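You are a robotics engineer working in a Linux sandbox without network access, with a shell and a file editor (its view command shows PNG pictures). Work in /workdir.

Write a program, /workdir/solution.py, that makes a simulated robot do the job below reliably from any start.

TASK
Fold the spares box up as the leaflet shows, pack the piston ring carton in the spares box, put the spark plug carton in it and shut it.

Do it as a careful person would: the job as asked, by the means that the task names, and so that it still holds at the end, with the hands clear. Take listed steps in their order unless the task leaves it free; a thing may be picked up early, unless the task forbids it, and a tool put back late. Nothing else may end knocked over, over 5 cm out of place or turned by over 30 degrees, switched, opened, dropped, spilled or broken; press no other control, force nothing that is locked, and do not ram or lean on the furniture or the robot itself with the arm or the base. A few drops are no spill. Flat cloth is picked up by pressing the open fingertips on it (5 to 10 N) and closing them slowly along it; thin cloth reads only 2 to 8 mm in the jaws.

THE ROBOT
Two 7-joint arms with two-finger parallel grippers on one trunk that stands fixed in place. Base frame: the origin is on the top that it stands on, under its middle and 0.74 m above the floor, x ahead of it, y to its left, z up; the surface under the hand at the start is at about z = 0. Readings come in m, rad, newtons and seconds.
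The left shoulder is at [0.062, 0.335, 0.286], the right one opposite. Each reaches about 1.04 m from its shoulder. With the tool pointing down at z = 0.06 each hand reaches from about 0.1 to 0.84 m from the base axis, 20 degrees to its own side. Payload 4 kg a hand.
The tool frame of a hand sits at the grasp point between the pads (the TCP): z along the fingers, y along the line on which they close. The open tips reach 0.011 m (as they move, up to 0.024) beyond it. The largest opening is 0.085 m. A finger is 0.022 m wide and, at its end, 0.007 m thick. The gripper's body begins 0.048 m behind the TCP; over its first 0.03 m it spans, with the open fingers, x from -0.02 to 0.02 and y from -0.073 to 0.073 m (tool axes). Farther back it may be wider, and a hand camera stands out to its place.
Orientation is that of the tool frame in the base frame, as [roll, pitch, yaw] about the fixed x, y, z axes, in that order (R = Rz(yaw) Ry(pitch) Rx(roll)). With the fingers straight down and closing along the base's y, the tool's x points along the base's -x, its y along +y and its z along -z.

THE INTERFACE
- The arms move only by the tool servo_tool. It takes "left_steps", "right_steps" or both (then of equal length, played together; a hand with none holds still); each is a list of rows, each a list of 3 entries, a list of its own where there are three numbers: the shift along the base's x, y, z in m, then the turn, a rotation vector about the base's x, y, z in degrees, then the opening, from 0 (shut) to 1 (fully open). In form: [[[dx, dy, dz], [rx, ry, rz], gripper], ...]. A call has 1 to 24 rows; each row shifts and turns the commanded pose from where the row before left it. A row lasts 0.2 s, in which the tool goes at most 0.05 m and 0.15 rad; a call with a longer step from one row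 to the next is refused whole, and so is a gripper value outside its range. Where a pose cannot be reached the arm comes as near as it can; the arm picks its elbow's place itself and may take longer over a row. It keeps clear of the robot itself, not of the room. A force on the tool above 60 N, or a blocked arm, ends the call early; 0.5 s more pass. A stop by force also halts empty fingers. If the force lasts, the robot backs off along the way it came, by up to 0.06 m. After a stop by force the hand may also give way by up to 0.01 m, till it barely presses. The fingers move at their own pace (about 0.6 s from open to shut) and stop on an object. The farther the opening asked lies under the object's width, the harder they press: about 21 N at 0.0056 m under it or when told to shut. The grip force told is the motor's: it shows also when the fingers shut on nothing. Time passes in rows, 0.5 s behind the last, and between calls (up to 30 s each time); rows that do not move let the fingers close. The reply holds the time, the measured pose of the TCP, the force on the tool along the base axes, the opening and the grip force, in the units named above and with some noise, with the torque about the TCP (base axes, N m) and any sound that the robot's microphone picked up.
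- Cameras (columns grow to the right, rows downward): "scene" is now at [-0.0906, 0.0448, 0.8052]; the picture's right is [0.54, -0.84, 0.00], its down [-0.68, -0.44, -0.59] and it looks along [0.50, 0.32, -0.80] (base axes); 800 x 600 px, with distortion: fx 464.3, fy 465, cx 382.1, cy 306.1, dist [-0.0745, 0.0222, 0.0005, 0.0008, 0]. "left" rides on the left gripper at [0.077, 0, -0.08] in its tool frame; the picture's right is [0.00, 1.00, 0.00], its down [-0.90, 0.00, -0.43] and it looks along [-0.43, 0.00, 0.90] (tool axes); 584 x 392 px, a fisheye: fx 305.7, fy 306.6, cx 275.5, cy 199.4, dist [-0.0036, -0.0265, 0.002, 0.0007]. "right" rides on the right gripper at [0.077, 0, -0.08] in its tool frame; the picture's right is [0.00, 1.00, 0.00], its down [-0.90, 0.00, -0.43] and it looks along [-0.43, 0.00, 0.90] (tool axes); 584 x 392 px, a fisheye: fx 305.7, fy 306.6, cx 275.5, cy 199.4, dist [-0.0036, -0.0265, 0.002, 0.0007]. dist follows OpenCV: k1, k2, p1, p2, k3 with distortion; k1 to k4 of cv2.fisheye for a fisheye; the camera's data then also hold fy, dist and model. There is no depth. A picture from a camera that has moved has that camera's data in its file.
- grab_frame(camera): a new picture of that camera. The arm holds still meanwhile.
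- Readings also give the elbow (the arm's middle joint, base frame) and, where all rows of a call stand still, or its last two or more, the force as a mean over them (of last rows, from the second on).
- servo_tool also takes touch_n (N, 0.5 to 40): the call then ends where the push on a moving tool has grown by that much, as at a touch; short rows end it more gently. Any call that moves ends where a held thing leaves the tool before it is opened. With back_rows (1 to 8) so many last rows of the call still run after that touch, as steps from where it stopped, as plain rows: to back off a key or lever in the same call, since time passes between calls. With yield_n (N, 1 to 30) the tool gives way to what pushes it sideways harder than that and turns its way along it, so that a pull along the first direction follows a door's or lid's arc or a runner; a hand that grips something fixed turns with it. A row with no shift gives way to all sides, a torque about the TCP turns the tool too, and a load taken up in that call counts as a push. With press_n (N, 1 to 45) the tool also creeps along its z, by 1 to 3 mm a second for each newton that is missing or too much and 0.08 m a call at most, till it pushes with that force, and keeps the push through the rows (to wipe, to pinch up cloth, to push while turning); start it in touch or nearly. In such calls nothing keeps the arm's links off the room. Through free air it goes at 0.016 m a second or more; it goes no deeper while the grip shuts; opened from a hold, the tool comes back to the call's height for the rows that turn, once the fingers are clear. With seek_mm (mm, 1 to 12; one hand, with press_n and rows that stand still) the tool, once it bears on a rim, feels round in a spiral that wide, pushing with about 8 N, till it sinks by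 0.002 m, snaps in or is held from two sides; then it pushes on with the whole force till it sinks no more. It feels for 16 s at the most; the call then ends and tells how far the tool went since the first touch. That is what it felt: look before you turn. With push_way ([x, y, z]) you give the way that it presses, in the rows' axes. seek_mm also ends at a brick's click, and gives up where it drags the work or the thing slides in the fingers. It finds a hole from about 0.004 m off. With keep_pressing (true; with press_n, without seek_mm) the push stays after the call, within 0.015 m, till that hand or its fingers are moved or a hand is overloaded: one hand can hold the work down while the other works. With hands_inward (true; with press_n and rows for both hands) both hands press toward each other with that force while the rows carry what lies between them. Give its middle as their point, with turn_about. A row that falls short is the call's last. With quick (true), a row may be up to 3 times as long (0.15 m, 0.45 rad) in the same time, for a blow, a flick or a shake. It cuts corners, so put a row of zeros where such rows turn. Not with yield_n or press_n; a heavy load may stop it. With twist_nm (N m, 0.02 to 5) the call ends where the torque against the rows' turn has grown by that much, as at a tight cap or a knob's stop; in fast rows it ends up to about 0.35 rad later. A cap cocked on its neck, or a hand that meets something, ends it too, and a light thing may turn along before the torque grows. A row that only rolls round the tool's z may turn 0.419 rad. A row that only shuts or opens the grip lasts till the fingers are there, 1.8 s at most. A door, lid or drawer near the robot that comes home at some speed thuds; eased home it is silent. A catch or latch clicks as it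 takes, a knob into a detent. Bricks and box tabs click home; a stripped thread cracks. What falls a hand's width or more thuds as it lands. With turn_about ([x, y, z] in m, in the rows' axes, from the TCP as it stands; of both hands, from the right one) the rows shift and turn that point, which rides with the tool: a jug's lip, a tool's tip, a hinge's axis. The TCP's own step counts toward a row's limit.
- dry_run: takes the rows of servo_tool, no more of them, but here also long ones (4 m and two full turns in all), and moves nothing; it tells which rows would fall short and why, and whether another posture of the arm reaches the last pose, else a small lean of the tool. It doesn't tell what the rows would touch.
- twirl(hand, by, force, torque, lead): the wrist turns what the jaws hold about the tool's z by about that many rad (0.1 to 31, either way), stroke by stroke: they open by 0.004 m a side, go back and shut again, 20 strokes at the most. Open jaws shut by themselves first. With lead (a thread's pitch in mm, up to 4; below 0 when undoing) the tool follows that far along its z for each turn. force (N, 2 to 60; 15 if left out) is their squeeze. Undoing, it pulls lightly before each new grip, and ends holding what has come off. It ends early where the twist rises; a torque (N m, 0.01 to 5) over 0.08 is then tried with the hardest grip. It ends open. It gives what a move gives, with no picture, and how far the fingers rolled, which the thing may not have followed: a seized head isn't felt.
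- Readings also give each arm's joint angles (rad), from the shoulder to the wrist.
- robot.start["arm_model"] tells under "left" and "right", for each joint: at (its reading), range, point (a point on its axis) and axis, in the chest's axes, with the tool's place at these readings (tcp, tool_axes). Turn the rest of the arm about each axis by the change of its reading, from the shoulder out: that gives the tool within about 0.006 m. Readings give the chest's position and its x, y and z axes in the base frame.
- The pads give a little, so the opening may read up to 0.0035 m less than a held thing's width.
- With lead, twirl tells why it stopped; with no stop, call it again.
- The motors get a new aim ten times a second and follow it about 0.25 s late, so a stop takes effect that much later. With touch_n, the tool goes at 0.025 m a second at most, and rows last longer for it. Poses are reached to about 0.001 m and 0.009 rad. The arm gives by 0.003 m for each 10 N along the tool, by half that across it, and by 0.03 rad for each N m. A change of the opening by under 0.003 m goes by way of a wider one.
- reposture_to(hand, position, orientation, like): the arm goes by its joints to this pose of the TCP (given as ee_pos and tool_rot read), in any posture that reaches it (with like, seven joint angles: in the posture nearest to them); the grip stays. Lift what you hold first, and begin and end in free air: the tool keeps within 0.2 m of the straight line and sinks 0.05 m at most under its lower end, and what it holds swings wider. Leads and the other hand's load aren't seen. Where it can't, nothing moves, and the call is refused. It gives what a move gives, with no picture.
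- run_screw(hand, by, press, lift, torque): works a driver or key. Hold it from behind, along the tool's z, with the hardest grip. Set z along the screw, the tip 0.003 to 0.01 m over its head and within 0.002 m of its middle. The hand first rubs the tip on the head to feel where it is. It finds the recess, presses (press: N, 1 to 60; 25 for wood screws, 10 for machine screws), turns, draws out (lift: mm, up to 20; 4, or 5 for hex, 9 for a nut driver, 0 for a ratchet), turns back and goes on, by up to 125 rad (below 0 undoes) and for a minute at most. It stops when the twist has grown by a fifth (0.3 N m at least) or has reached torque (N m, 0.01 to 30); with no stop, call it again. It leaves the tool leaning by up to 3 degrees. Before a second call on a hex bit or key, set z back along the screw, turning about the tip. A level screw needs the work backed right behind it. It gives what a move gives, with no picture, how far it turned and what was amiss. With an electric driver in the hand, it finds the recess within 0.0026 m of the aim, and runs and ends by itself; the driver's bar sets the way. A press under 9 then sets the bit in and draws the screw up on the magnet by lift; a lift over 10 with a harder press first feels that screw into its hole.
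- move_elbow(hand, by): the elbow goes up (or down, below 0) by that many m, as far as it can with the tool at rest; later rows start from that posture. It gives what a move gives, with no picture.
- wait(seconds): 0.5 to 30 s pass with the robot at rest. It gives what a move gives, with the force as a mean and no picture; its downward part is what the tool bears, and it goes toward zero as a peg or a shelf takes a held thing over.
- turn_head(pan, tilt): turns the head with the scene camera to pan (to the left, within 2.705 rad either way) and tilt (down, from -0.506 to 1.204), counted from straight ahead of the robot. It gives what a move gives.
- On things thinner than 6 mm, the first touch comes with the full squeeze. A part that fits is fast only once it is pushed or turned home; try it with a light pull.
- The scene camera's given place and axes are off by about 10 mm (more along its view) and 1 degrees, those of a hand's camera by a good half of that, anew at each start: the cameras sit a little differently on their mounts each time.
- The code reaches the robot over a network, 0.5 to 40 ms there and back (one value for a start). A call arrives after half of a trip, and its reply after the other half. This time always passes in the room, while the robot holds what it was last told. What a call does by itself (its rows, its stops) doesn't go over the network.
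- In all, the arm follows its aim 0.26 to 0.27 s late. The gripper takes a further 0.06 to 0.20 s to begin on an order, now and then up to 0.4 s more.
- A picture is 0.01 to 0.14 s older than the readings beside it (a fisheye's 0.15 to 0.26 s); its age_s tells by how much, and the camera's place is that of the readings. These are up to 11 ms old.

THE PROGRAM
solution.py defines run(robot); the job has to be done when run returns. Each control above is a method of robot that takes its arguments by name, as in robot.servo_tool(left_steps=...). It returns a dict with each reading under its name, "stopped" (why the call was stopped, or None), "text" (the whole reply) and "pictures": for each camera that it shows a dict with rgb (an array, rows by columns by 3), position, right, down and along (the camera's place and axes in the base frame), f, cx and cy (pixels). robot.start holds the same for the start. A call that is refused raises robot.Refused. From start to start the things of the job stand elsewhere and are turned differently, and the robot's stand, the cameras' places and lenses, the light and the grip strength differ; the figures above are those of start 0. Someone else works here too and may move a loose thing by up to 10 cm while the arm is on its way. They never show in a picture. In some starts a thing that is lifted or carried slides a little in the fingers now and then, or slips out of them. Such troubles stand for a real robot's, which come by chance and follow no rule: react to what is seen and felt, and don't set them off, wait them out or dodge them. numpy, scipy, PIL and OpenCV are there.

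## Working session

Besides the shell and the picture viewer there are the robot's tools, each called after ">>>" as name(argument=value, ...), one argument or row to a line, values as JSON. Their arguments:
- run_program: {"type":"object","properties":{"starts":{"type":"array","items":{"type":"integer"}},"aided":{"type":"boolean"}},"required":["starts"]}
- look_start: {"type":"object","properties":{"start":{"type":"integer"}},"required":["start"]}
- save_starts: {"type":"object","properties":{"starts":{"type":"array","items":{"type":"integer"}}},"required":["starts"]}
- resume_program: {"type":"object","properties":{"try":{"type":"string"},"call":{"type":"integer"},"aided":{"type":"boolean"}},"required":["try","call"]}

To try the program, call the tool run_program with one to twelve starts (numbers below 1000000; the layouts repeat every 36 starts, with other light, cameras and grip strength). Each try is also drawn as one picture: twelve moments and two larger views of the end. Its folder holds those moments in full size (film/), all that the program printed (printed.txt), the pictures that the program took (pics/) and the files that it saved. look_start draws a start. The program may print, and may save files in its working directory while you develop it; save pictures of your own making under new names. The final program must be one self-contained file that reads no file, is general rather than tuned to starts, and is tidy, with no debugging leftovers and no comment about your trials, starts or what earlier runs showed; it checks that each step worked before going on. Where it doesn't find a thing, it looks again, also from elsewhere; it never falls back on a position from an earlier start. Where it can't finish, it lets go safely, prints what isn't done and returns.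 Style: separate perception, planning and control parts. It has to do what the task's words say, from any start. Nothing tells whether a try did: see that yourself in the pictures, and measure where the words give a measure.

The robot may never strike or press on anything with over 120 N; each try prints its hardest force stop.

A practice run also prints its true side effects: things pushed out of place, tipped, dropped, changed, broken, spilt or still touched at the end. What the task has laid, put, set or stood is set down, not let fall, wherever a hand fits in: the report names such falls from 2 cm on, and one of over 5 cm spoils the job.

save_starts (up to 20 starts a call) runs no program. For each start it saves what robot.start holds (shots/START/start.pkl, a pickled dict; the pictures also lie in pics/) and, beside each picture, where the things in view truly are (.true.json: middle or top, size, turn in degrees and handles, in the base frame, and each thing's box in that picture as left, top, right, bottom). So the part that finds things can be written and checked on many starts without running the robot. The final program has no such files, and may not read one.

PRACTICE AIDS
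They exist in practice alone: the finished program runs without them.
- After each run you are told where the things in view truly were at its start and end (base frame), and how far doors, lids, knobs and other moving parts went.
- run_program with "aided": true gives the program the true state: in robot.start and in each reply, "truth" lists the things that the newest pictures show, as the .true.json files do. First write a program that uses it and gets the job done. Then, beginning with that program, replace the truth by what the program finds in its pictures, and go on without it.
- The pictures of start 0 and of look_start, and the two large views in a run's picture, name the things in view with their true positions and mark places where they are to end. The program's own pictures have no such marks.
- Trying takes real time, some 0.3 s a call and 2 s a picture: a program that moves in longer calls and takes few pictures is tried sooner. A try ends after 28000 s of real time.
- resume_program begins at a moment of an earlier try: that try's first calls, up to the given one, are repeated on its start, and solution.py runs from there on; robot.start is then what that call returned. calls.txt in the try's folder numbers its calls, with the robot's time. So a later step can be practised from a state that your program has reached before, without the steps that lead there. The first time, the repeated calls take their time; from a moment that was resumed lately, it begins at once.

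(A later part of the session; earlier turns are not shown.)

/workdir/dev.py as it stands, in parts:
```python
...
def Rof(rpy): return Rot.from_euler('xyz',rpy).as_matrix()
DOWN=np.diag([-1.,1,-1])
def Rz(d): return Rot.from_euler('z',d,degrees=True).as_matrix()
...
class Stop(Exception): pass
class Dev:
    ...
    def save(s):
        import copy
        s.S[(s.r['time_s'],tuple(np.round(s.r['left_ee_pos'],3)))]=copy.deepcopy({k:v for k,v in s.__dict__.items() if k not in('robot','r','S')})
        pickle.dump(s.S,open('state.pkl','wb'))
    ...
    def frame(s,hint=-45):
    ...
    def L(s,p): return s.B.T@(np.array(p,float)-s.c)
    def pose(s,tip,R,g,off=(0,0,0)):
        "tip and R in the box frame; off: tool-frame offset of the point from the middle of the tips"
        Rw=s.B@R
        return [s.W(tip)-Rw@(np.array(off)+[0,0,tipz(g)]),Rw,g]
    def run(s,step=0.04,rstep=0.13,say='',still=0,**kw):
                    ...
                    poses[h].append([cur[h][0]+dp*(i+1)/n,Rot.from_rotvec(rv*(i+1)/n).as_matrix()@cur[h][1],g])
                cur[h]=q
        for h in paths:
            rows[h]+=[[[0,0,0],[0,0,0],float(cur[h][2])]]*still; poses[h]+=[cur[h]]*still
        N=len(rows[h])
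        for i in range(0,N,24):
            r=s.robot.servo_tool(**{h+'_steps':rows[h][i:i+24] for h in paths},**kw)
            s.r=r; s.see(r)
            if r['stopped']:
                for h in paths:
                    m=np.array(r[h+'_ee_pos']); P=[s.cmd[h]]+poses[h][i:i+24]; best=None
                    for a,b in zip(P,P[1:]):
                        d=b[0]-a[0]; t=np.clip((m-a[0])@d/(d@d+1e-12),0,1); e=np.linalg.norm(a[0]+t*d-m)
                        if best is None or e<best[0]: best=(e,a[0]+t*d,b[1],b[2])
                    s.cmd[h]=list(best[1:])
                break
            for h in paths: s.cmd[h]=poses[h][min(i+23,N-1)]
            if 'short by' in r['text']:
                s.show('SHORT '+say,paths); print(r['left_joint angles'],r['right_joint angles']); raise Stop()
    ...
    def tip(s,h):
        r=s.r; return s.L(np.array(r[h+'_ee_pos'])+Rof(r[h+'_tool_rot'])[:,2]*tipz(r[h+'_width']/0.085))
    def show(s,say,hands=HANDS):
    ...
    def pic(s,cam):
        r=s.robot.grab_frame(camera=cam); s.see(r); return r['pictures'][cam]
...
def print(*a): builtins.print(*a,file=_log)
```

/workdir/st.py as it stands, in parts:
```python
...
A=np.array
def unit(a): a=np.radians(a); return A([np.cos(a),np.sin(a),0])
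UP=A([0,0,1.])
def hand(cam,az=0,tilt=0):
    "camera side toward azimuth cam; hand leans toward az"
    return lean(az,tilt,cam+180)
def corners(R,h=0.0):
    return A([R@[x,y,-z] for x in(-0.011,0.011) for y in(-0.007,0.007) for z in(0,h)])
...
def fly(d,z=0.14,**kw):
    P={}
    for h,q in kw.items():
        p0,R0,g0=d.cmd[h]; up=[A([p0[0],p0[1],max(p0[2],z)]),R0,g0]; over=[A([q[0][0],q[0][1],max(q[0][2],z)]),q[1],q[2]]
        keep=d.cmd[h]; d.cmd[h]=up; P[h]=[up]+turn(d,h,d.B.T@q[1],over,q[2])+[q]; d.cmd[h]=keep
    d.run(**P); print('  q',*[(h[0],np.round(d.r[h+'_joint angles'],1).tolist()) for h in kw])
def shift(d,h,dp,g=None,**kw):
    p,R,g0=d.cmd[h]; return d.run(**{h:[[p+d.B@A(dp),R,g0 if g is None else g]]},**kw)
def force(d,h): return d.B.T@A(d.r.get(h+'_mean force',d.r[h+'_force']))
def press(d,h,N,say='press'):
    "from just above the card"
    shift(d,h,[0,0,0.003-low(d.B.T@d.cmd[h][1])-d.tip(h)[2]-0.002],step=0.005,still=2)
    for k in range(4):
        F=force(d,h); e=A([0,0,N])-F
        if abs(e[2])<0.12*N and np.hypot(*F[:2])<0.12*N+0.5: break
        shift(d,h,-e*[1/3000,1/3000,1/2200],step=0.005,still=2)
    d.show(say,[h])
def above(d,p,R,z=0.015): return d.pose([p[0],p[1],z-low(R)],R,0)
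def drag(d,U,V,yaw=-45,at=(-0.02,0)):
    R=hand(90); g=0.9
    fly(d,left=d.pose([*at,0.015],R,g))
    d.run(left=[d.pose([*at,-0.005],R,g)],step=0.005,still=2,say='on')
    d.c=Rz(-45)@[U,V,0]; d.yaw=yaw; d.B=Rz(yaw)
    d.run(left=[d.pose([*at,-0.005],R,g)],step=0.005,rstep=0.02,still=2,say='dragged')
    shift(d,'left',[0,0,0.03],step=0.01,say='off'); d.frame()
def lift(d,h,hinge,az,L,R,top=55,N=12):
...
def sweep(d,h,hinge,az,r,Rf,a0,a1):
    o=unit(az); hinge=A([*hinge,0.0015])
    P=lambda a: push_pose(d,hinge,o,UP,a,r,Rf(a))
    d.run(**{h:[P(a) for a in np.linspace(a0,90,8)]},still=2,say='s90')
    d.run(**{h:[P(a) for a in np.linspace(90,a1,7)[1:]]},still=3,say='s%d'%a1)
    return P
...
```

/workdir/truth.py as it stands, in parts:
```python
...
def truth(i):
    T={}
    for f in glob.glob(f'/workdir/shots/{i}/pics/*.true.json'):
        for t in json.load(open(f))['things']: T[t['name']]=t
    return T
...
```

```bash
cd /workdir && cat st.py && cat solution.py && cat cam.py kin.py truth.py show.sh
```

```text
from dev import *
A=np.array
def unit(a): a=np.radians(a); return A([np.cos(a),np.sin(a),0])
UP=A([0,0,1.])
def hand(cam,az=0,tilt=0):
    "camera side toward azimuth cam; hand leans toward az"
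    return lean(az,tilt,cam+180)
def corners(R,h=0.0):
    return A([R@[x,y,-z] for x in(-0.011,0.011) for y in(-0.007,0.007) for z in(0,h)])
def low(R): return corners(R)[:,2].min()
def turn(d,h,R,p=None,g=0):
    "poses that turn to R (box frame) avoiding the wrist's dead zone"
    sh=A([0.062,0.335 if h=='left' else -0.335,0]); p0,R0,_=d.cmd[h]; p1=p0 if p is None else p[0]; R1=d.B@R
    def split(R,p,near=0):
        z=R[:,2]; ax=np.cross([0,0,-1],z); n=np.linalg.norm(ax); t=ax/(n+1e-12)*np.arctan2(n,-z[2])
        x=(Rot.from_rotvec(-t).as_matrix()@R)[:,0]; w=p-0.31*z-sh; az=np.degrees(np.arctan2(w[1],w[0]))
        return t,az+near+(np.degrees(np.arctan2(x[1],x[0]))-az-near+180)%360-180
    q7=np.degrees(d.r[h+'_joint angles'][6]); t0,y0=split(R0,p0,-q7 if h=='left' else q7); t1,y1=split(R1,p1)
    return [[p0+(p1-p0)*k,Rot.from_rotvec(t0+(t1-t0)*k).as_matrix()@Rz(y0+(y1-y0)*k+180)@DOWN,g] for k in np.linspace(0,1,5)[1:]]
def fly(d,z=0.14,**kw):
    P={}
    for h,q in kw.items():
        p0,R0,g0=d.cmd[h]; up=[A([p0[0],p0[1],max(p0[2],z)]),R0,g0]; over=[A([q[0][0],q[0][1],max(q[0][2],z)]),q[1],q[2]]
        keep=d.cmd[h]; d.cmd[h]=up; P[h]=[up]+turn(d,h,d.B.T@q[1],over,q[2])+[q]; d.cmd[h]=keep
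    d.run(**P); print('  q',*[(h[0],np.round(d.r[h+'_joint angles'],1).tolist()) for h in kw])
def shift(d,h,dp,g=None,**kw):
    p,R,g0=d.cmd[h]; return d.run(**{h:[[p+d.B@A(dp),R,g0 if g is None else g]]},**kw)
def force(d,h): return d.B.T@A(d.r.get(h+'_mean force',d.r[h+'_force']))
def press(d,h,N,say='press'):
    "from just above the card"
    shift(d,h,[0,0,0.003-low(d.B.T@d.cmd[h][1])-d.tip(h)[2]-0.002],step=0.005,still=2)
    for k in range(4):
        F=force(d,h); e=A([0,0,N])-F
        if abs(e[2])<0.12*N and np.hypot(*F[:2])<0.12*N+0.5: break
        shift(d,h,-e*[1/3000,1/3000,1/2200],step=0.005,still=2)
    d.show(say,[h])
def above(d,p,R,z=0.015): return d.pose([p[0],p[1],z-low(R)],R,0)
def drag(d,U,V,yaw=-45,at=(-0.02,0)):
    R=hand(90); g=0.9
    fly(d,left=d.pose([*at,0.015],R,g))
    d.run(left=[d.pose([*at,-0.005],R,g)],step=0.005,still=2,say='on')
    d.c=Rz(-45)@[U,V,0]; d.yaw=yaw; d.B=Rz(yaw)
    d.run(left=[d.pose([*at,-0.005],R,g)],step=0.005,rstep=0.02,still=2,say='dragged')
    shift(d,'left',[0,0,0.03],step=0.01,say='off'); d.frame()
def lift(d,h,hinge,az,L,R,top=55,N=12):
    "friction lift of the edge at hinge+L*unit(az)"
    o=unit(az); hinge=A([*hinge,0.0015]); C=corners(R); c=C[np.argmin(C@o+3*C[:,2])]; c=c.copy()
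    lowc=C[C[:,2]<C[:,2].min()+0.001]; lowc=lowc[lowc@o<(lowc@o).min()+0.001]; c=lowc.mean(0)
    P=lambda p: d.pose(p-c,R,0)
    e=hinge+o*L; e[2]=0.0006
    d.run(**{h:[P(e+o*0.007+UP*0.006)]},step=0.02)
    d.run(**{h:[P(e+o*0.007)]},step=0.004,still=1)
    shift(d,h,[0,0,0.0006-(d.tip(h)+c)[2]],still=2,say='down')
    shift(d,h,-o*0.011,step=0.003,still=2,say='in')
    for k in range(3):
        F=force(d,h)@o
        if F>0.85*N: break
        shift(d,h,-o*min(0.005,(N-F)/1800)+UP*np.clip(0.0012-(d.tip(h)+c)[2],-0.002,0.002),step=0.003,still=2,say='more')
    now=d.tip(h)+c; pre=(now-(d.L(d.cmd[h][0]+d.cmd[h][1][:,2]*0.0239)+c))@o; h0=now-o*L; h0[2]=0.001
    def arc(a):
        a=np.radians(a); return P(h0+o*((L-pre)*np.cos(a)-0.003*np.sin(a))+UP*(L-pre/2)*np.sin(a))
    d.run(**{h:[arc(a) for a in np.arange(3,16,3)]},still=2,say='arc15')
    d.run(**{h:[arc(a) for a in np.arange(20,top+1,5)]},still=2,say='arc')
    a=np.radians(top)
    d.run(**{h:[P(h0+(o*np.cos(a)+UP*np.sin(a))*(L+0.006)),P(h0+o*(L+0.008)+UP*L*0.6),P(h0+o*(L+0.008)+UP*0.004)]},step=0.02,say='off')
def push_pose(d,hinge,o,n,a,r,R,h=0.0):
    "tip against the back of a panel that has turned by a from direction o toward n"
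    a=np.radians(a); e=o*np.cos(a)+n*np.sin(a); f=n*np.cos(a)-o*np.sin(a)
    C=corners(R,h); s=C@f; w=np.exp((s-s.max())/0.0015); c=w@C/w.sum(); c=c+f*(s.max()-c@f)
    return d.pose(A(hinge)+e*r-f*0.0015-c,R,0)
def sweep(d,h,hinge,az,r,Rf,a0,a1):
    o=unit(az); hinge=A([*hinge,0.0015])
    P=lambda a: push_pose(d,hinge,o,UP,a,r,Rf(a))
    d.run(**{h:[P(a) for a in np.linspace(a0,90,8)]},still=2,say='s90')
    d.run(**{h:[P(a) for a in np.linspace(90,a1,7)[1:]]},still=3,say='s%d'%a1)
    return P
def side(d,s):
    h,o=('left','right') if s>0 else('right','left')
    RH=hand(90*s,-90*s,33) if s>0 else hand(0,90,20)
    RL=hand(0) if s>0 else hand(0)
    fly(d,**{o:above(d,(0,-0.03*s),RH,0.03),h:d.pose([0,0.152*s,0.06],RL,0)})
    press(d,o,24)
    lift(d,h,(0,0.0865*s),90*s,0.051,RL)
    P=sweep(d,h,(0,0.0865*s),90*s,0.042,lambda a:hand(0,90*s,np.interp(a,[60,120],[0,12])),15,140)
    d.run(**{h:[P(a) for a in(120,100,80,60)]},say='back')
def ear(d,h,s,f,sa,top,R):
    "s side sign, f front sign"
    sa=np.radians(sa); w=A([0,s*np.cos(sa),np.sin(sa)]); n=A([0,-s*np.sin(sa),np.cos(sa)]); o=A([f,0,0.])
    def P(a):
        hgt=np.interp(a,[0,90],[0.036,0.024])
        return push_pose(d,A([0.0683*f,0.0865*s,0.0015])+w*hgt,o,n,a,0.040,R)
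    q=P(-15); fly(d,z=0.11,**{h:q})
    d.run(**{h:[P(a) for a in np.arange(0,91,15)]},still=2,say='e90')
    d.run(**{h:[P(a) for a in np.linspace(90,top,7)[1:]]},still=3,say='e%d'%top)
    d.run(**{h:[P(a) for a in np.linspace(top,60,6)[1:]]},say='back')
import sys; sys.path.insert(0,'/workdir')
from st import *
def run(robot):
    d=Dev(robot); d.frame()
    R=hand(90)
    fly(d,left=d.pose([-0.04,0.145,0.01],hand(0),0))
    for z in(0.0005,0.0015):
        v=d.L(d.T['spares box']['centre'])[1]+0.1375+0.007
        d.run(left=[d.pose([-0.04,v+0.003,z],hand(0),0)],step=0.004,still=2,say='down')
        for k in range(4): shift(d,'left',[0,-0.003,0],still=2,say='push')
        shift(d,'left',[0,0.004,0.005])
    d.frame()
    drag(d,0.09,0.52)
    d.run(left=[d.pose([-0.05,0.16,0.15],hand(90),0)])
    p,R,g=d.cmd['right']; fly(d,right=[p+[0,0,0.06],Rz(-90)@DOWN,0])
    fly(d,right=d.pose([0.35,-0.15,0.3],hand(90),0))
    fly(d,right=d.pose([0.25,-0.05,0.2],hand(90,-90,20),0))
    side(d,1)
    fly(d,right=d.pose([0.15,-0.1,0.15],hand(45,-90,10),0),left=d.pose([-0.03,0.16,0.15],hand(0),0))
    side(d,-1)
    d.pic('left'); d.pic('scene')
import numpy as np, cv2, json
from PIL import Image
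def load(f):
    d=json.load(open(f.replace('.png','.json'))); d['rgb']=np.array(Image.open(f).convert('RGB')); return d
def project(d,P):
    R=np.array([d['right'],d['down'],d['along']]); X=(np.asarray(P)-d['position'])@R.T
    k=d['dist']
    if d['model']=='fisheye':
        r=np.hypot(X[...,0],X[...,1])+1e-12; t=np.arctan2(r,X[...,2])
        td=t*(1+k[0]*t**2+k[1]*t**4+k[2]*t**6+k[3]*t**8); x=X[...,0]/r*td; y=X[...,1]/r*td
    else:
        a=X[...,0]/X[...,2]; b=X[...,1]/X[...,2]; r2=a*a+b*b; s=1+k[0]*r2+k[1]*r2**2+k[4]*r2**3
        x=a*s+2*k[2]*a*b+k[3]*(r2+2*a*a); y=b*s+k[2]*(r2+2*b*b)+2*k[3]*a*b
    return np.stack([d['f']*x+d['cx'],d['fy']*y+d['cy']],-1)
def rect(d,c,yaw,ur,vr,res,z=0.003):
    u=np.arange(ur[0],ur[1],res); v=np.arange(vr[1],vr[0],-res); U,V=np.meshgrid(u,v); a=np.radians(yaw)
    P=np.stack([c[0]+U*np.cos(a)-V*np.sin(a),c[1]+U*np.sin(a)+V*np.cos(a),U*0+z],-1)
    m=project(d,P).astype(np.float32); return cv2.remap(d['rgb'],m[...,0],m[...,1],cv2.INTER_CUBIC)
import numpy as np
from scipy.spatial.transform import Rotation as Rot
def rodr(a,t):
    K=np.array([[0,-a[2],a[1]],[a[2],0,-a[0]],[-a[1],a[0],0]]); return np.eye(3)+np.sin(t)*K+(1-np.cos(t))*K@K
class Chain:
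    def __init__(s,start,h):
        m=start['arm_model'][h]; s.o=np.array(start['chest position']); s.at=np.array(m['at']); s.lo,s.hi=np.array(m['range']).T
        s.pt=np.array(m['point'])+s.o; s.ax=np.array(m['axis']); s.ax/=np.linalg.norm(s.ax,axis=1)[:,None]
        s.tcp=np.array(m['tcp'])+s.o; s.R=Rot.from_matrix(np.array(m['tool_axes']).T).as_matrix()
    def fk(s,q):
        R=np.eye(3); t=np.zeros(3); P=[];X=[]
        for p,a,dq in zip(s.pt,s.ax,q-s.at):
            P.append(R@p+t); X.append(R@a); Q=rodr(a,dq); t=t+R@(p-Q@p); R=R@Q
        return R@s.tcp+t,R@s.R,np.array(P),np.array(X)
    def ik(s,p,R,q,pref=None,it=80):
        q=np.array(q,float)
        for k in range(it):
            x,Rx,P,X=s.fk(q); e=np.r_[p-x,0.3*Rot.from_matrix(R@Rx.T).as_rotvec()]
            J=np.vstack([np.cross(X,x-P).T,0.3*X.T]); Ji=J.T@np.linalg.inv(J@J.T+1e-4*np.eye(6))
            dq=Ji@e
            if pref is not None and k<it-10: dq+=0.3*(np.eye(7)-Ji@J)@((pref[0]-q)*pref[1])
            q=np.clip(q+dq*min(1,0.3/(np.abs(dq).max()+1e-9)),s.lo,s.hi)
        return q,np.linalg.norm(e)
import json,glob,pickle,math
def truth(i):
    T={}
    for f in glob.glob(f'/workdir/shots/{i}/pics/*.true.json'):
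        for t in json.load(open(f))['things']: T[t['name']]=t
    return T
def start(i): return pickle.load(open(f'/workdir/shots/{i}/start.pkl','rb'))
#!/bin/bash
# prints the newest run's log, with hinge angles that are not zero
d=$(ls -d /workdir/runs/* | sort -t/ -k4 -n | tail -1); echo $d
sed -E 's/ [a-z]+=-?0\b//g; s/\[ +/[/g; s/ +/ /g; s/the force on the tool changed by as much as was asked; the commanded pose now lies on the row.s line, as far along as the tool got/TOUCH/' $d/log.txt | grep -v -E "^\.*$"
```

View /workdir/start0/pics/000_scene.png

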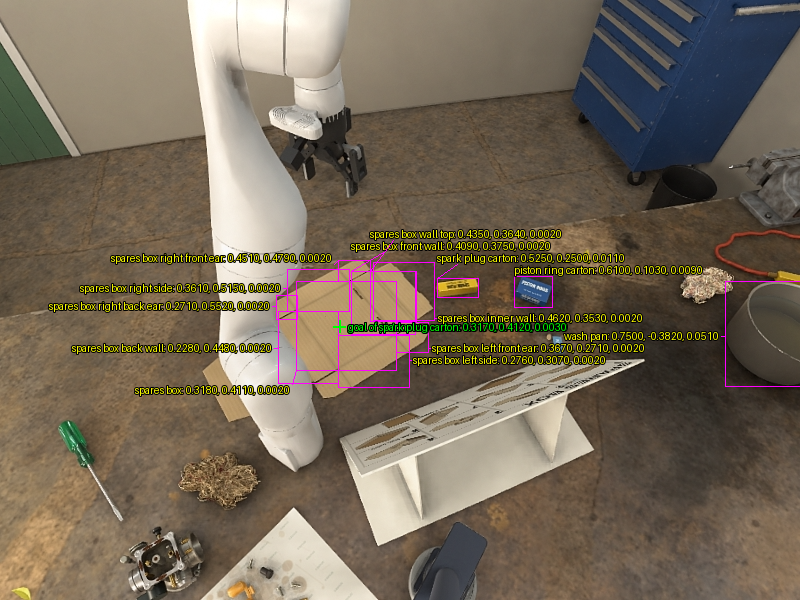

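```bash
cd /workdir && ls runs runs/011* v pics && ./show.sh | cut -c1-330 && python3 -c "
from truth import *
T=truth(0)
for k,t in T.items(): print(k,{a:b for a,b in t.items() if a!='name'})
"
```

```text
pics:

runs:
003_start3
004_start3
005_start14
006_start14
007_start14
008_start14
009_start14
010_start6
011_start6

runs/011_start6:
calls.txt
film
film.png
log.txt
pics
printed.txt
solution.py
state.pkl

v:
a.png
/workdir/runs/011_start6
 q ('l', [-0.4, 0.7, -0.3, 1.9, 0.3, 0.6, 1.0])
down t=9.8 l:tip[-38.6 146.8 0.5] e[1.4 -0.6 0. ] F[0.1 0.3 -0.2] w0 box[0. -0. 2.] y0 t0 | 
push t=10.9 l:tip[-39.5 143.7 0.3] e[0.5 -0.7 -0.2] F[0.1 0.1 -0. ] w0 box[0. -0. 2.] y0 t0 | 
push t=12.1 l:tip[-39.1 140.9 0.2] e[0.9 -0.5 -0.3] F[0.1 0.2 -0.1] w0 box[0. -2. 2.] y0 t0 | 
push t=13.2 l:tip[-38.6 138.7 -0. ] e[1.4 0.3 -0.5] F[-0.1 0.4 -0.1] w0 box[-0. -5. 2.] y0 t0 | 
push t=14.3 l:tip[-39.3 135.5 0.1] e[0.7 0.1 -0.4] F[-0.2 0. 0.1] w0 box[-0. -8. 2.] y0 t0 | 
down t=16.4 l:tip[-38.6 138.7 1.2] e[1.4 -0.7 -0.3] F[-0.2 0.1 0. ] w0 box[-0. -8. 2.] y0 t0 | 
push t=17.5 l:tip[-38.2 136.3 0.8] e[1.8 -0.1 -0.7] F[0. -0. 0.1] w0 box[-0. -8. 2.] y0 t0 | 
push t=18.6 l:tip[-38.1 133.9 1.1] e[1.9 0.5 -0.4] F[-0.3 0.1 0.8] w0 box[-1. -9. 2.] y0 t0 | 
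push t=19.7 l:tip[-38.5 131.9 2.6] e[1.5 1.5 1.1] F[0.1 1.5 2.4] w0 box[0. -10. 2.] y0 t0 | 
push t=20.9 l:tip[-38.9 128.8 2.5] e[1. 1.3 1. ] F[0.1 2.3 3.6] w0 box[-0. -13. 2.] y0 t0 | 
 q ('l', [-0.1, 0.5, 0.0, 2.4, -0.0, 0.2, -0.5])
on t=28.7 l:tip[-19.5 -0.5 2.5] e[0.5 -0.6 6.8] F[-1.2 -2.5 20.3] w78 box[0. -1. 2.] y0 t0 | 
dragged t=32.1 l:tip[-31.7 -6.7 3.5] e[0.7 -1.9 7.8] F[-1.4 -0.1 0.6] w78 box[-31. -19. 2.] y-12 t0 | ls=1 rbe=1 stopped in row 15 (left hand): the held thing left the tool; the commanded pose is now the measured one
off t=33.2 l:tip[-30.7 -6.2 32.2] e[1.7 -1.3 7.2] F[-0.4 -0.2 -0.3] w77 box[-31. -19. 2.] y-12 t0 | ls=1 rbe=1 
 q ('r', [-0.4, 0.4, -0.1, 1.2, 0.1, 1.5, 1.8])
 q ('r', [0.5, 0.4, -0.2, 1.3, 0.1, 1.5, -0.1])
 q ('r', [0.7, 0.5, -0.1, 1.6, 0.2, 0.8, -0.4])
 q ('r', [1.4, 0.9, 0.3, 1.5, 0.5, 0.4, -1.1]) ('l', [-0.3, 0.6, -0.3, 1.7, 0.2, 0.8, 0.9])
press t=62.1 r:tip[0.8 -30.7 8.5] e[-2.7 4.2 16.6] F[1.8 -1. 22.2] w0 box[-0. -0. 2.] y0 t0 | ls=1 rbe=1 
down t=65.5 l:tip[1.9 151. 0.1] e[2. -0.9 6.8] F[0.2 0.3 0.4] w0 box[-0. -0. 2.] y0 t0 | ls=1 rbe=1 
in t=67.2 l:tip[1.2 143. 1.2] e[1.3 1.8 7.9] F[-1.7 5.5 -0.3] w0 box[-0. -0. 2.] y0 t0 | ls=1 rbe=1 rs=1 
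more t=68.5 l:tip[0.9 142.7 1.7] e[1. 5. 8.4] F[-0.7 8.4 -0. ] w0 box[-0. -0. 2.] y0 t0 | ls=1 rbe=1 rs=2 
more t=69.7 l:tip[1. 142.2 1.7] e[1.1 6.4 8.9] F[-0.8 10.8 0. ] w0 box[-0. -0. 2.] y0 t0 | ls=1 rbe=1 rs=2 
arc15 t=71.6 l:tip[1.3 137.6 21.8] e[0.4 4.3 8.5] F[-1.7 8.5 -0.5] w0 box[-0. -0. 2.] y0 t0 | ls=1 rbe=1 rs=26 
arc t=74.1 l:tip[3.7 112.9 46.2] e[2.8 -1.4 6.4] F[0.1 -0.1 0.2] w0 box[-0. -0. 2.] y0 t0 | ls=1 rbe=1 rs=10 
off t=75.7 l:tip[2.9 149.3 11. ] e[2. -1.4 6. ] F[0.6 -0.2 0.2] w0 box[-0. -0. 2.] y0 t0 | ls=1 rbe=1 rs=10 
s90 t=78.2 l:tip[1.4 93.7 49.3] e[1.4 -1.6 6.6] F[0.2 -0.4 0.1] w0 box[-0. -0. 2.] y0 t0 | ls=1 rbe=1 rs=10 
s140 t=80.5 l:tip[1.1 60.5 35.9] e[1.1 -2. 7.7] F[0. -0.2 -0.1] w0 box[-0. -0. 2.] y0 t0 | ls=1 rbe=1 rs=10 
back t=81.8 l:tip[2.4 114.8 44.6] e[2.5 -1.3 7.5] F[0.3 -0.1 0.3] w0 box[-0. -0. 2.] y0 t0 | ls=1 rbe=1 rs=10 
 q ('r', [1.1, 0.6, 0.1, 1.5, -0.0, 0.9, -1.2]) ('l', [-0.4, 0.5, -0.3, 1.7, 0.2, 1.0, 1.0])
 q ('l', [-0.3, 0.7, -0.3, 1.8, 0.1, 0.9, 1.0]) ('r', [1.3, 0.9, 0.3, 1.2, -0.2, 1.1, -2.1])
press t=94.0 l:tip[0.9 29.3 2.9] e[1.9 1.1 17. ] F[-0.9 -2.2 23.9] w0 box[0. -2. 2.] y0 t0 | ls=1 rbe=1 rs=10 
down t=97.4 r:tip[0.3 -152.3 0.1] e[0.3 -0.8 -1. ] F[0.1 0.2 0. ] w0 box[0. -2. 2.] y0 t0 | ls=1 rbe=1 rs=10 
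in t=99.1 r:tip[0.2 -141.7 2.6] e[0.2 -1.2 1.5] F[0.2 -1.4 3. ] w0 box[0. -2. 2.] y0 t0 | rbe=1 rs=10 
more t=100.5 r:tip[-0.8 -137.6 2.7] e[-0.8 -2.1 3. ] F[0.8 -3.7 6.8] w0 box[0. -2. 2.] y0 t0 | rbe=1 rs=10 
more t=101.8 r:tip[-1.5 -133. 2.8] e[-1.5 -2. 4.6] F[0.9 -4.8 8.5] w0 box[0. -2. 2.] y0 t0 | rbe=1 rs=10 
more t=103.1 r:tip[-1.8 -129.6 2.7] e[-1.8 -2.6 6.1] F[0.5 -6.6 11.2] w0 box[0. -2. 2.] y0 t0 | rbe=1 rs=10 
arc15 t=105.0 r:tip[-1.4 -125.4 14.2] e[0.4 -0.9 0.4] F[-0.2 0.1 0.3] w0 box[0. -2. 2.] y0 t0 | rbe=1 rs=10 
arc t=107.6 r:tip[-1.3 -105.2 41.6] e[0.5 -1.3 -0.1] F[0.2 0.2 0.1] w0 box[0. -2. 2.] y0 t0 | rbe=1 rs=10 
off t=109.1 r:tip[-1.4 -137.9 4.4] e[0.4 -0.2 -0.6] F[-0. 0.7 0. ] w0 box[0. -2. 2.] y0 t0 | rbe=1 rs=10 
s90 t=111.6 r:tip[1. -96.1 43.3] e[1.1 -1.1 0.6] F[0. 0.1 0.1] w0 box[0. -2. 2.] y0 t0 | rbe=1 rs=10 
s140 t=114.0 r:tip[-0.6 -62.8 28.8] e[-0.5 -0.8 0.5] F[0.3 0.3 -0.3] w0 box[0. -2. 2.] y0 t0 | rbe=1 rs=10 
back t=115.4 r:tip[-0.2 -116.9 36.8] e[-0.2 -1.1 -0.3] F[1. 0.1 -0.1] w0 box[0. -2. 2.] y0 t0 | rbe=1 rs=10 
spares box {'centre': [0.318, 0.411, 0.002], 'size': [0.173, 0.143, 0.003], 'yaw': 68.0, 'tilt': 0, 'foot_top_z': [0.0, 0.003], 'box': [136, -15, 316, 148]}
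piston ring carton {'centre': [0.61, 0.103, 0.009], 'size': [0.07, 0.05, 0.018], 'yaw': -83.0, 'tilt': 0, 'foot_top_z': [0.0, 0.018], 'box': [47, 239, 90, 275]}
spares box inside {'top': [0.317, 0.412, 0.003], 'size': [0.146, 0.106], 'yaw': 68.0}
spark plug carton {'centre': [0.525, 0.25, 0.011], 'size': [0.088, 0.024, 0.022], 'yaw': 131.0, 'tilt': 0, 'foot_top_z': [0.0, 0.022], 'box': [100, 193, 147, 245]}
bottle cap {'centre': [0.587, -0.544, 0.194], 'size': [0.034, 0.034, 0.016], 'yaw': 135.0, 'tilt': 0, 'foot_top_z': [0.186, 0.202]}
solvent bottle {'centre': [0.587, -0.544, 0.099], 'size': [0.068, 0.068, 0.198], 'yaw': 135.0, 'tilt': 0, 'foot_top_z': [0.0, 0.198]}
spares box right front ear {'centre': [0.451, 0.479, 0.002], 'handles': [[0.47, 0.466, 0.002]], 'moves': 'turns', 'axis': [-0.38, -0.93, 0.0], 'pivot': [0.424, 0.49, 0.002], 'now': -0.0, 'shut_open': [90.0, 0.0], 'box': [252, 143, 303, 193]}
spares box right side {'centre': [0.361, 0.515, 0.002], 'moves': 'turns', 'axis': [0.93, -0.38, 0.0], 'pivot': [0.351, 0.492, 0.002], 'now': -0.0, 'shut_open': [90.0, 0.0], 'box': [267, 39, 355, 157]}
spares box front wall {'centre': [0.409, 0.375, 0.002], 'moves': 'turns', 'axis': [-0.38, -0.93, 0.0], 'pivot': [0.385, 0.385, 0.002], 'now': -0.0, 'shut_open': [90.0, 0.0], 'box': [129, 91, 266, 181]}
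spares box wall top {'centre': [0.435, 0.364, 0.002], 'moves': 'turns', 'axis': [-0.38, -0.93, 0.0], 'pivot': [0.432, 0.365, 0.002], 'now': -0.0, 'shut_open': [90.0, 0.0], 'box': [131, 130, 249, 183]}
spares box inner wall {'centre': [0.462, 0.353, 0.002], 'handles': [[0.478, 0.347, 0.002]], 'moves': 'turns', 'axis': [-0.38, -0.93, 0.0], 'pivot': [0.438, 0.363, 0.002], 'now': -0.0, 'shut_open': [90.0, 0.0], 'box': [127, 135, 247, 212]}
spares box right back ear {'centre': [0.271, 0.552, 0.002], 'handles': [[0.249, 0.556, 0.002]], 'moves': 'turns', 'axis': [0.38, 0.93, 0.0], 'pivot': [0.298, 0.542, 0.002], 'now': 0.0, 'shut_open': [90.0, 0.0], 'box': [311, -2, 366, 58]}
spares box back wall {'centre': [0.228, 0.448, 0.002], 'moves': 'turns', 'axis': [0.38, 0.93, 0.0], 'pivot': [0.252, 0.438, 0.002], 'now': -0.0, 'shut_open': [90.0, 0.0], 'box': [169, -47, 333, 43]}
wash pan {'centre': [0.75, -0.382, 0.051], 'size': [0.202, 0.197, 0.102], 'yaw': 135.0, 'tilt': 0, 'foot_top_z': [0.0, 0.103], 'box': [-54, 246, 5, 339]}
spares box left front ear {'centre': [0.367, 0.271, 0.002], 'handles': [[0.392, 0.272, 0.002]], 'moves': 'turns', 'axis': [-0.38, -0.93, 0.0], 'pivot': [0.339, 0.281, 0.002], 'now': -0.0, 'shut_open': [90.0, 0.0], 'box': [102, 80, 141, 139]}
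spares box left side {'centre': [0.276, 0.307, 0.002], 'moves': 'turns', 'axis': [-0.93, 0.38, 0.0], 'pivot': [0.286, 0.331, 0.002], 'now': -0.0, 'shut_open': [90.0, 0.0], 'box': [108, -21, 181, 100]}
```

```bash
cd /workdir && cat > lay.py <<'E'
from truth import *
import numpy as np
c=np.sqrt(.5)
def UV(p): return np.array([c*(p[0]-p[1]),c*(p[0]+p[1])])
for i in range(36):
    T=truth(i); b=T['spares box']; y=(b['yaw']-90+45+90)%180-90
    o=f"{i:2d} box {UV(b['centre'])[0]:6.3f} {UV(b['centre'])[1]:.3f} {y:4.0f}"
    for n in('piston ring carton','spark plug carton'):
        if n in T: t=T[n]; o+=f" | {UV(t['centre'])[0]:.2f} {UV(t['centre'])[1]:.2f} {(t['yaw']+45+90)%180-90:4.0f}"
    print(o)
E
python3 lay.py; cat runs/011_start6/printed.txt | tail -20; tail -3 runs/011_start6/calls.txt | cut -c1-200
```

```text
 0 box -0.066 0.515   23 | 0.36 0.50  -38 | 0.19 0.55   -4
 1 box  0.006 0.499  -20 | 0.33 0.59  -80 | 0.24 0.47  -70
 2 box  0.021 0.496    1 | 0.38 0.43  -22 | 0.31 0.59  -61
 3 box -0.175 0.544   -1 | 0.09 0.64  -27 | 0.26 0.61   36
 4 box  0.166 -0.080  -46 | 0.03 0.14   -9 | -0.14 0.20   20
 5 box  0.028 0.475   -6 | 0.44 0.44   73 | 0.30 0.58  -73
 6 box  0.028 0.501  -13 | 0.28 0.58  -59 | 0.35 0.46   89
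 7 box -0.064 0.517  -26 | 0.19 0.64   84 | 0.23 0.53  -60
 8 box -0.026 0.497    8 | 0.39 0.46   28 | 0.21 0.65   46
 9 box  0.023 0.497   24 | 0.41 0.47   68 | 0.27 0.45   -3
10 box  0.028 0.510  -12 | 0.22 0.60   57 | 0.32 0.41   20
11 box  0.023 0.459    0 | 0.26 0.51   12 | 0.36 0.52   68
12 box -0.035 0.524  -21 | 0.32 0.62  -23 | 0.32 0.45   28
13 box  0.051 0.438    4 | 0.37 0.49  -46 | 0.39 0.59   17
14 box  0.098 0.497    3 | 0.40 0.42  -75 | 0.43 0.52  -85
15 box -0.049 0.501   -3 | 0.31 0.61   58 | 0.36 0.52   11
16 box  0.021 0.474  -25 | 0.29 0.43  -29 | 0.41 0.49   -2
17 box  0.014 0.440  -14 | 0.31 0.47   44 | 0.47 0.48  -71
18 box -0.023 0.515   -9 | 0.32 0.50  -21 | 0.28 0.60    3
19 box  0.001 0.507  -14 | 0.27 0.54   53 | 0.36 0.57   61
20 box -0.018 0.459   -2 | 0.39 0.41   46 | 0.40 0.57    5
21 box  0.004 0.457  -24 | 0.32 0.43   18 | 0.24 0.53   69
22 box -0.026 0.489  -14 | 0.25 0.39  -66 | 0.35 0.42   54
23 box -0.078 0.532    6 | 0.35 0.59   16 | 0.31 0.51   20
24 box  0.008 0.508  -20 | 0.32 0.47  -67 | 0.32 0.64  -67
25 box -0.064 0.528  -29 | 0.38 0.55  -66 | 0.18 0.55   81
26 box -0.023 0.523  -15 | 0.24 0.63   83 | 0.29 0.54   -7
27 box  0.031 0.451   17 | 0.40 0.49   13 | 0.29 0.48   85
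28 box  0.043 0.499  -12 | 0.33 0.39   64 | 0.38 0.51   54
29 box  0.021 0.501  -23 | 0.39 0.46  -75 | 0.29 0.51  -37
30 box  0.009 0.535  -35 | 0.31 0.56   73 | 0.24 0.66   27
31 box -0.011 0.443    4 | 0.23 0.40   13 | 0.48 0.47  -60
32 box -0.075 0.506  -21 | 0.21 0.42   21 | 0.31 0.42   80
33 box -0.054 0.492    8 | 0.38 0.52   29 | 0.26 0.55   40
34 box -0.057 0.467   17 | 0.20 0.49   19 | 0.38 0.49   27
35 box  0.004 0.526   10 | 0.27 0.44   -9 | 0.27 0.56  -89
60 115.4 s servo_tool
61 115.4 s grab_frame
62 115.5 s grab_frame
```

```bash
cd /workdir
python3 - <<'E'
import re
s=open('dev.py').read()
s=s.replace("""            if r['stopped']:
                for h in paths:
""","""            if r['stopped'] and 'now lies on the row' not in r['text']:
                for h in paths: s.cmd[h]=[np.array(r[h+'_ee_pos']),Rof(r[h+'_tool_rot']),s.cmd[h][2]]
                s.show('STOPPED '+say,paths); s.save(); raise Stop()
            if r['stopped']:
                for h in paths:
""")
open('dev.py','w').write(s)
s=open('st.py').read()
a=s.index('def drag(');b=s.index('def push_pose')
s=s[:a]+'''def lift(d,h,hinge,az,L,R,top=50,N=11):
    "friction lift of the edge at hinge+L*unit(az)"
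    o=unit(az); hinge=A([*hinge,0.0015]); C=corners(R)
    lowc=C[C[:,2]<C[:,2].min()+0.001]; lowc=lowc[lowc@o<(lowc@o).min()+0.001]; c=lowc.mean(0)
    P=lambda p: d.pose(p-c,R,0)
    e=hinge+o*L; e[2]=0
    d.run(**{h:[P(e+o*0.006+UP*0.006)]},step=0.02)
    d.run(**{h:[P(e+o*0.006-UP*0.0005)]},step=0.004,still=2,say='down')
    z=(d.tip(h)+c)[2]
    shift(d,h,-o*0.011-UP*max(0,z),step=0.003,still=2,say='in')
    for k in range(3):
        F=force(d,h)@o
        if F>0.85*N: break
        shift(d,h,-o*min(0.005,(N-F)/1600),step=0.003,still=2,say='more')
    now=d.tip(h)+c; cmd=d.L(d.cmd[h][0]+d.cmd[h][1][:,2]*0.0239)+c; pre=(now-cmd)@o; h0=now-o*L; h0[2]=0.0005
    def arc(a):
        a=np.radians(a); return P(h0+o*((L-pre)*np.cos(a)-0.003*np.sin(a))+UP*(L-pre/2)*np.sin(a))
    d.run(**{h:[arc(a) for a in np.arange(3,16,3)]},still=2,say='arc15')
    d.run(**{h:[arc(a) for a in np.arange(20,top+1,5)]},still=2,say='arc')
    a=np.radians(top)
    d.run(**{h:[P(h0+(o*np.cos(a)+UP*np.sin(a))*(L+0.006)),P(h0+o*(L+0.008)+UP*L*0.6),P(h0+o*(L+0.008)+UP*0.004)]},step=0.02,say='off')
'''+s[b:]
open('st.py','w').write(s)
E
cat > solution.py <<'E'
import sys; sys.path.insert(0,'/workdir')
from st import *
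def run(robot):
    d=Dev(robot); d.frame()
    fly(d,left=d.pose([-0.05,0.16,0.15],hand(90),0))
    p,R,g=d.cmd['right']; fly(d,right=[p+[0,0,0.06],Rz(-90)@DOWN,0])
    fly(d,right=d.pose([0.35,-0.15,0.3],hand(90),0))
    fly(d,right=d.pose([0.25,-0.05,0.2],hand(90,-90,20),0))
    # far side
    RH=hand(90,-80,22); RL=hand(90,90,10)
    fly(d,right=above(d,(0,-0.03),RH,0.03),left=d.pose([0,0.155,0.06],RL,0))
    press(d,'right',24)
    lift(d,'left',(0,0.0865),90,0.051,RL)
    P=sweep(d,'left',(0,0.0865),90,0.042,lambda a:RL,15,138)
    d.run(left=[P(a) for a in(120,100,80,60)],say='back')
    shift(d,'right',[0,0,0.03],say='off'); d.frame()
    # move
    R=hand(0,90,15)
    fly(d,left=d.pose([0,0.1,0.075],R,0.45),right=d.pose([0.15,-0.1,0.15],hand(45,-90,10),0))
    d.run(left=[d.pose([0,0.0865+0.006,0.022],R,0.45)],step=0.02,say='over')
    d.run(left=[d.pose([0,0.0865+0.006,0.022],R,0)],still=2,say='grip')
    d.c=Rz(-45)@[0.12,0.53,0]; d.yaw=-45; d.B=Rz(-45)
    d.run(left=[d.pose([0,0.0865+0.006,0.022],R,0)],step=0.01,rstep=0.04,still=2,say='moved')
    d.run(left=[d.pose([0,0.0865+0.006,0.022],R,0.45)],still=2,say='open')
    d.run(left=[d.pose([0,0.105,0.075],R,0.45)],say='up'); d.frame()
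    # near side
    RH=hand(90,90,20); RL=hand(0,-90,5)
    fly(d,left=above(d,(0,0.03),RH,0.03),right=d.pose([0,-0.155,0.06],RL,0))
    press(d,'left',24)
    lift(d,'right',(0,-0.0865),-90,0.051,RL)
    P=sweep(d,'right',(0,-0.0865),-90,0.042,lambda a:hand(0,-90,np.interp(a,[60,120],[5,12])),15,138)
    d.run(right=[P(a) for a in(120,100,80,60)],say='back')
    d.pic('scene')
E
```

```text
(no output)
```

>>> run_program(
  starts=[14],
  aided=true,
)

```text
start 14: the program ran to its end; ended at 94 s after 48 calls; force stops 0; side effects: spares box is still touched; picture: runs/012_start14/film.png
truly, at the start (base frame, m): spares box middle [0.421, 0.282, 0.002], turned 48.0 degrees; piston ring carton middle [0.58, 0.014, 0.009], turned 60.0 degrees; spares box inside top [0.42, 0.283, 0.003], turned 48.0 degrees; spark plug carton middle [0.673, 0.068, 0.011], turned 50.0 degrees; spares box right back ear middle [0.424, 0.43, 0.002], turned to 0.0 degrees (shut 90.0, open 0.0); spares box right side middle [0.496, 0.365, 0.002], turned to -0.0 degrees (shut 90.0, open 0.0); spares box back wall middle [0.349, 0.347, 0.002], turned to -0.0 degrees (shut 90.0, open 0.0); spares box right lid wing middle [0.346, 0.486, 0.002], turned to 0.0 degrees (shut 90.0, open 0.0); spares box right front ear middle [0.569, 0.3, 0.002], turned to -0.0 degrees (shut 90.0, open 0.0); bottle cap middle [0.587, -0.615, 0.194], turned 135.0 degrees; spares box lid middle [0.28, 0.408, 0.002], turned to 0.0 degrees (shut 90.0, open 0.0); spares box front wall middle [0.494, 0.217, 0.002], turned to -0.0 degrees (shut 90.0, open 0.0); spares box wall top middle [0.515, 0.197, 0.002], turned to -0.0 degrees (shut 90.0, open 0.0); spares box left back ear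 middle [0.274, 0.263, 0.002], turned to 0.0 degrees (shut 90.0, open 0.0); spares box left side middle [0.346, 0.198, 0.002], turned to -0.0 degrees (shut 90.0, open 0.0); spares box inner wall middle [0.536, 0.178, 0.002], turned to -0.0 degrees (shut 90.0, open 0.0)
truly, at the end (base frame, m): spares box middle [0.421, 0.281, 0.002], turned 48.0 degrees; piston ring carton middle [0.58, 0.014, 0.009], turned 60.0 degrees; spares box inside top [0.42, 0.282, 0.003], turned 48.0 degrees; spark plug carton middle [0.673, 0.068, 0.011], turned 50.0 degrees; spares box left side middle [0.346, 0.197, 0.002], turned to 0.0 degrees (shut 90.0, open 0.0); spares box right side middle [0.496, 0.364, 0.002], turned to 0.1 degrees (shut 90.0, open 0.0); spares box back wall middle [0.349, 0.346, 0.002], turned to 0.1 degrees (shut 90.0, open 0.0); spares box front wall middle [0.493, 0.216, 0.002], turned to 0.0 degrees (shut 90.0, open 0.0); spares box left back ear middle [0.274, 0.262, 0.002], turned to 0.1 degrees (shut 90.0, open 0.0); spares box left front ear middle [0.418, 0.132, 0.002], turned to 0.1 degrees (shut 90.0, open 0.0); spares box right back ear middle [0.424, 0.429, 0.002], turned to 0.1 degrees (shut 90.0, open 0.0); spares box right front ear middle [0.568, 0.299, 0.002], turned to 0.1 degrees (shut 90.0, open 0.0); spares box wall top middle [0.514, 0.196, 0.002], turned to -0.0 degrees (shut 90.0, open 0.0); spares box inner wall middle [0.536, 0.177, 0.002], turned to -0.0 degrees (shut 90.0, open 0.0); spares box lid middle [0.28, 0.408, 0.002], turned to -0.0 degrees (shut 90.0, open 0.0); box leaflet middle [0.201, 0.045, 0.133], turned 132.0 degrees
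truly, parts that move: spares box right back ear turns from 90 (shut) to 0 (open) degrees: 0 at the start, 0 to 0.1 on the way, 0.1 at the end; spares box right side turns from 90 (shut) to 0 (open) degrees: -0 at the start, -0.1 to 0.1 on the way, 0.1 at the end; spares box back wall turns from 90 (shut) to 0 (open) degrees: -0 at the start, -0 to 0.1 on the way, 0.1 at the end; spares box right lid wing turns from 90 (shut) to 0 (open) degrees: 0 at the start, 0 to 0 on the way, -0 at the end; spares box right front ear turns from 90 (shut) to 0 (open) degrees: -0 at the start, -0 to 0.1 on the way, 0.1 at the end; spares box lid turns from 90 (shut) to 0 (open) degrees: 0 at the start, 0 to 0 on the way, -0 at the end; spares box front wall turns from 90 (shut) to 0 (open) degrees: -0 at the start, -0 to -0 on the way, 0 at the end; spares box wall top turns from 90 (shut) to 0 (open) degrees: -0 at the start, -0 to -0 on the way, -0 at the end
```

```bash
cd /workdir && ./show.sh | cut -c1-250
```

```text
/workdir/runs/012_start14
 q ('l', [0.1, 0.5, 0.5, 1.7, -0.2, 1.0, -0.4])
 q ('r', [-0.0, 0.1, 0.4, 1.5, -0.0, 1.6, 2.0])
 q ('r', [0.6, 0.7, 0.3, 0.8, -0.2, 1.7, 0.5])
 q ('r', [0.8, 0.6, 0.2, 1.3, -0.3, 0.9, 0.4])
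 q ('r', [1.2, 0.9, 0.2, 1.4, -0.3, 0.5, 0.0]) ('l', [0.0, 0.8, 0.4, 1.6, -0.4, 1.0, -0.3])
press t=30.4 r:tip[-0.7 -28.5 6.5] e[-1.9 6.8 17.9] F[0.4 -3.2 22. ] w0 box[-0. 0. 2.] y0 t0 | 
down t=32.9 l:tip[0.2 133. 3.6] e[0.2 0.3 2.2] F[-1.1 -1.1 6. ] w0 box[-0. 0. 2.] y0 t0 | 
in t=34.6 l:tip[0.6 128.5 4. ] e[0.5 6.4 4.3] F[-0.3 5.7 7.2] w0 box[-0. 0. 2.] y0 t0 | 
more t=36.0 l:tip[0.6 124.3 4.3] e[0.5 5.6 4.6] F[-0.5 5.5 9. ] w0 box[-0. 0. 2.] y0 t0 | 
more t=37.4 l:tip[1. 120.3 4.3] e[0.9 5.1 4.6] F[0.1 4.6 8.7] w0 box[-0. 0. 2.] y0 t0 | 
more t=38.7 l:tip[1. 116.8 4.3] e[0.9 5.6 4.6] F[-0.2 5.4 9.5] w0 box[-0. 0. 2.] y0 t0 | 
arc15 t=40.7 l:tip[0.9 109.9 14.2] e[-0.1 1.3 -0.7] F[-0.1 0.2 0.1] w0 box[-0. 0. 2.] y0 t0 | 
arc t=43.0 l:tip[0.4 93.9 38.1] e[-0.6 1.4 -1.1] F[-0.1 0.1 0. ] w0 box[-0. 0. 2.] y0 t0 | 
off t=44.6 l:tip[0.6 125.9 5.5] e[-0.4 1.1 -0.9] F[0.4 0.3 0.5] w0 box[-0. 0. 2.] y0 t0 | 
s90 t=47.2 l:tip[-0.9 99.4 40.9] e[-0.8 0.6 -0.7] F[0. -0.4 0. ] w0 box[-0. 0. 2.] y0 t0 | 
s138 t=49.5 l:tip[-0.3 67.9 28.8] e[-0.3 0.8 -0.1] F[-0. -0.3 0. ] w0 box[-0. 0. 2.] y0 t0 | 
back t=50.9 l:tip[0. 120.8 34.4] e[0.1 1.2 -0.8] F[-0.6 -0.3 0. ] w0 box[-0. 0. 2.] y0 t0 | 
off t=51.7 r:tip[1.5 -34.7 19.2] e[0.1 1.1 0.8] F[-0.5 1. -1.3] w0 box[1. -1. 2.] y0 t0 | 
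 q ('l', [-0.2, 0.7, -0.0, 1.6, -0.1, 1.0, 1.0]) ('r', [1.1, 0.7, 0.5, 1.4, -0.4, 1.0, -0.5])
over t=57.6 l:tip[-0.4 92.6 21. ] e[-0.3 0. -1. ] F[0.3 1.1 -0.4] w38 box[-0. 0. 2.] y0 t0 | 
grip t=58.8 l:tip[-0.3 92.8 20.7] e[-0.1 0.2 -1.3] F[-0.2 0.1 0. ] w0 box[-0. 0. 2.] y0 t0 | 
moved t=60.7 l:tip[0.1 92.4 21. ] e[0.2 -0.2 -1. ] F[0.2 -0.3 0.3] w0 box[-21. -34. 2.] y3 t0 | 
open t=61.9 l:tip[-0. 92.9 20.3] e[0.1 0.3 -1.6] F[0.2 0.2 -0.1] w38 box[-21. -34. 2.] y3 t0 | 
up t=62.9 l:tip[0.1 106.3 74.7] e[0.2 1.3 -0.2] F[0.3 -0.4 -1.5] w38 box[-21. -34. 2.] y3 t0 | 
 q ('l', [0.1, 0.7, 0.3, 1.8, -0.5, 1.0, -0.3]) ('r', [1.5, 0.8, 0.7, 1.5, -0.6, 0.9, -1.4])
press t=73.5 l:tip[-0.5 29.8 6.2] e[1.8 1.4 9.9] F[-1.9 -0.8 25.1] w0 box[-0. 0. 2.] y0 t0 | 
down t=76.0 r:tip[-0.8 -137. 2.7] e[-0.9 -0.5 2.6] F[0.6 -1.6 4.4] w0 box[-0. 0. 2.] y0 t0 | 
in t=77.8 r:tip[-1.7 -127.8 2.8] e[-1.7 -2.2 4.8] F[-0.7 -4.8 8.7] w0 box[-0. 0. 2.] y0 t0 | 
more t=79.1 r:tip[-1.7 -124.1 2.7] e[-1.7 -2.3 4.7] F[-0.5 -5.2 8.9] w0 box[-0. 0. 2.] y0 t0 | 
more t=80.5 r:tip[-1.7 -120.2 2.9] e[-1.7 -2.1 4.9] F[-0.3 -4.8 8.8] w0 box[-0. 0. 2.] y0 t0 | 
more t=81.9 r:tip[-1.6 -116.5 3. ] e[-1.6 -2.3 5. ] F[-0.7 -4.7 8.4] w0 box[-0. 0. 2.] y0 t0 | 
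arc15 t=83.8 r:tip[-2.1 -112.6 13.9] e[-0.6 -0.9 -0.1] F[-0.3 -0.2 0.3] w0 box[-0. 0. 2.] y0 t0 | 
arc t=86.2 r:tip[-2.3 -95.4 39.4] e[-0.7 -1. 0.1] F[0.3 -0. 0.7] w0 box[-0. 0. 2.] y0 t0 | 
off t=87.8 r:tip[-2.9 -126. 5.4] e[-1.3 -1.5 0.3] F[-0.1 -0.1 -0.2] w0 box[-0. 0. 2.] y0 t0 | 
s90 t=90.3 r:tip[-0.5 -95.6 42.5] e[-0.5 -0.6 0.1] F[0.2 -0.1 0. ] w0 box[-0. 0. 2.] y0 t0 | 
s138 t=92.7 r:tip[-0.8 -63.7 29.6] e[-0.7 -0.7 0.3] F[-0.3 0.1 -0.1] w0 box[-0. 0. 2.] y0 t0 | 
back t=94.0 r:tip[-0.1 -116.7 36.6] e[0.1 -1. 0.1] F[-0.5 -0. 0.2] w0 box[-0. 0. 2.] y0 t0 | 
```

```bash
cd /workdir && sed -i 's/RL=hand(90,90,10)/RL=hand(90)/; s/RL=hand(0,-90,5)/RL=hand(0)/; s/np.interp(a,\[60,120\],\[5,12\])/np.interp(a,[60,120],[0,12])/' solution.py && grep -n "RL=" solution.py
```

```text
10:    RH=hand(90,-80,22); RL=hand(90)
27:    RH=hand(90,90,20); RL=hand(0)
```

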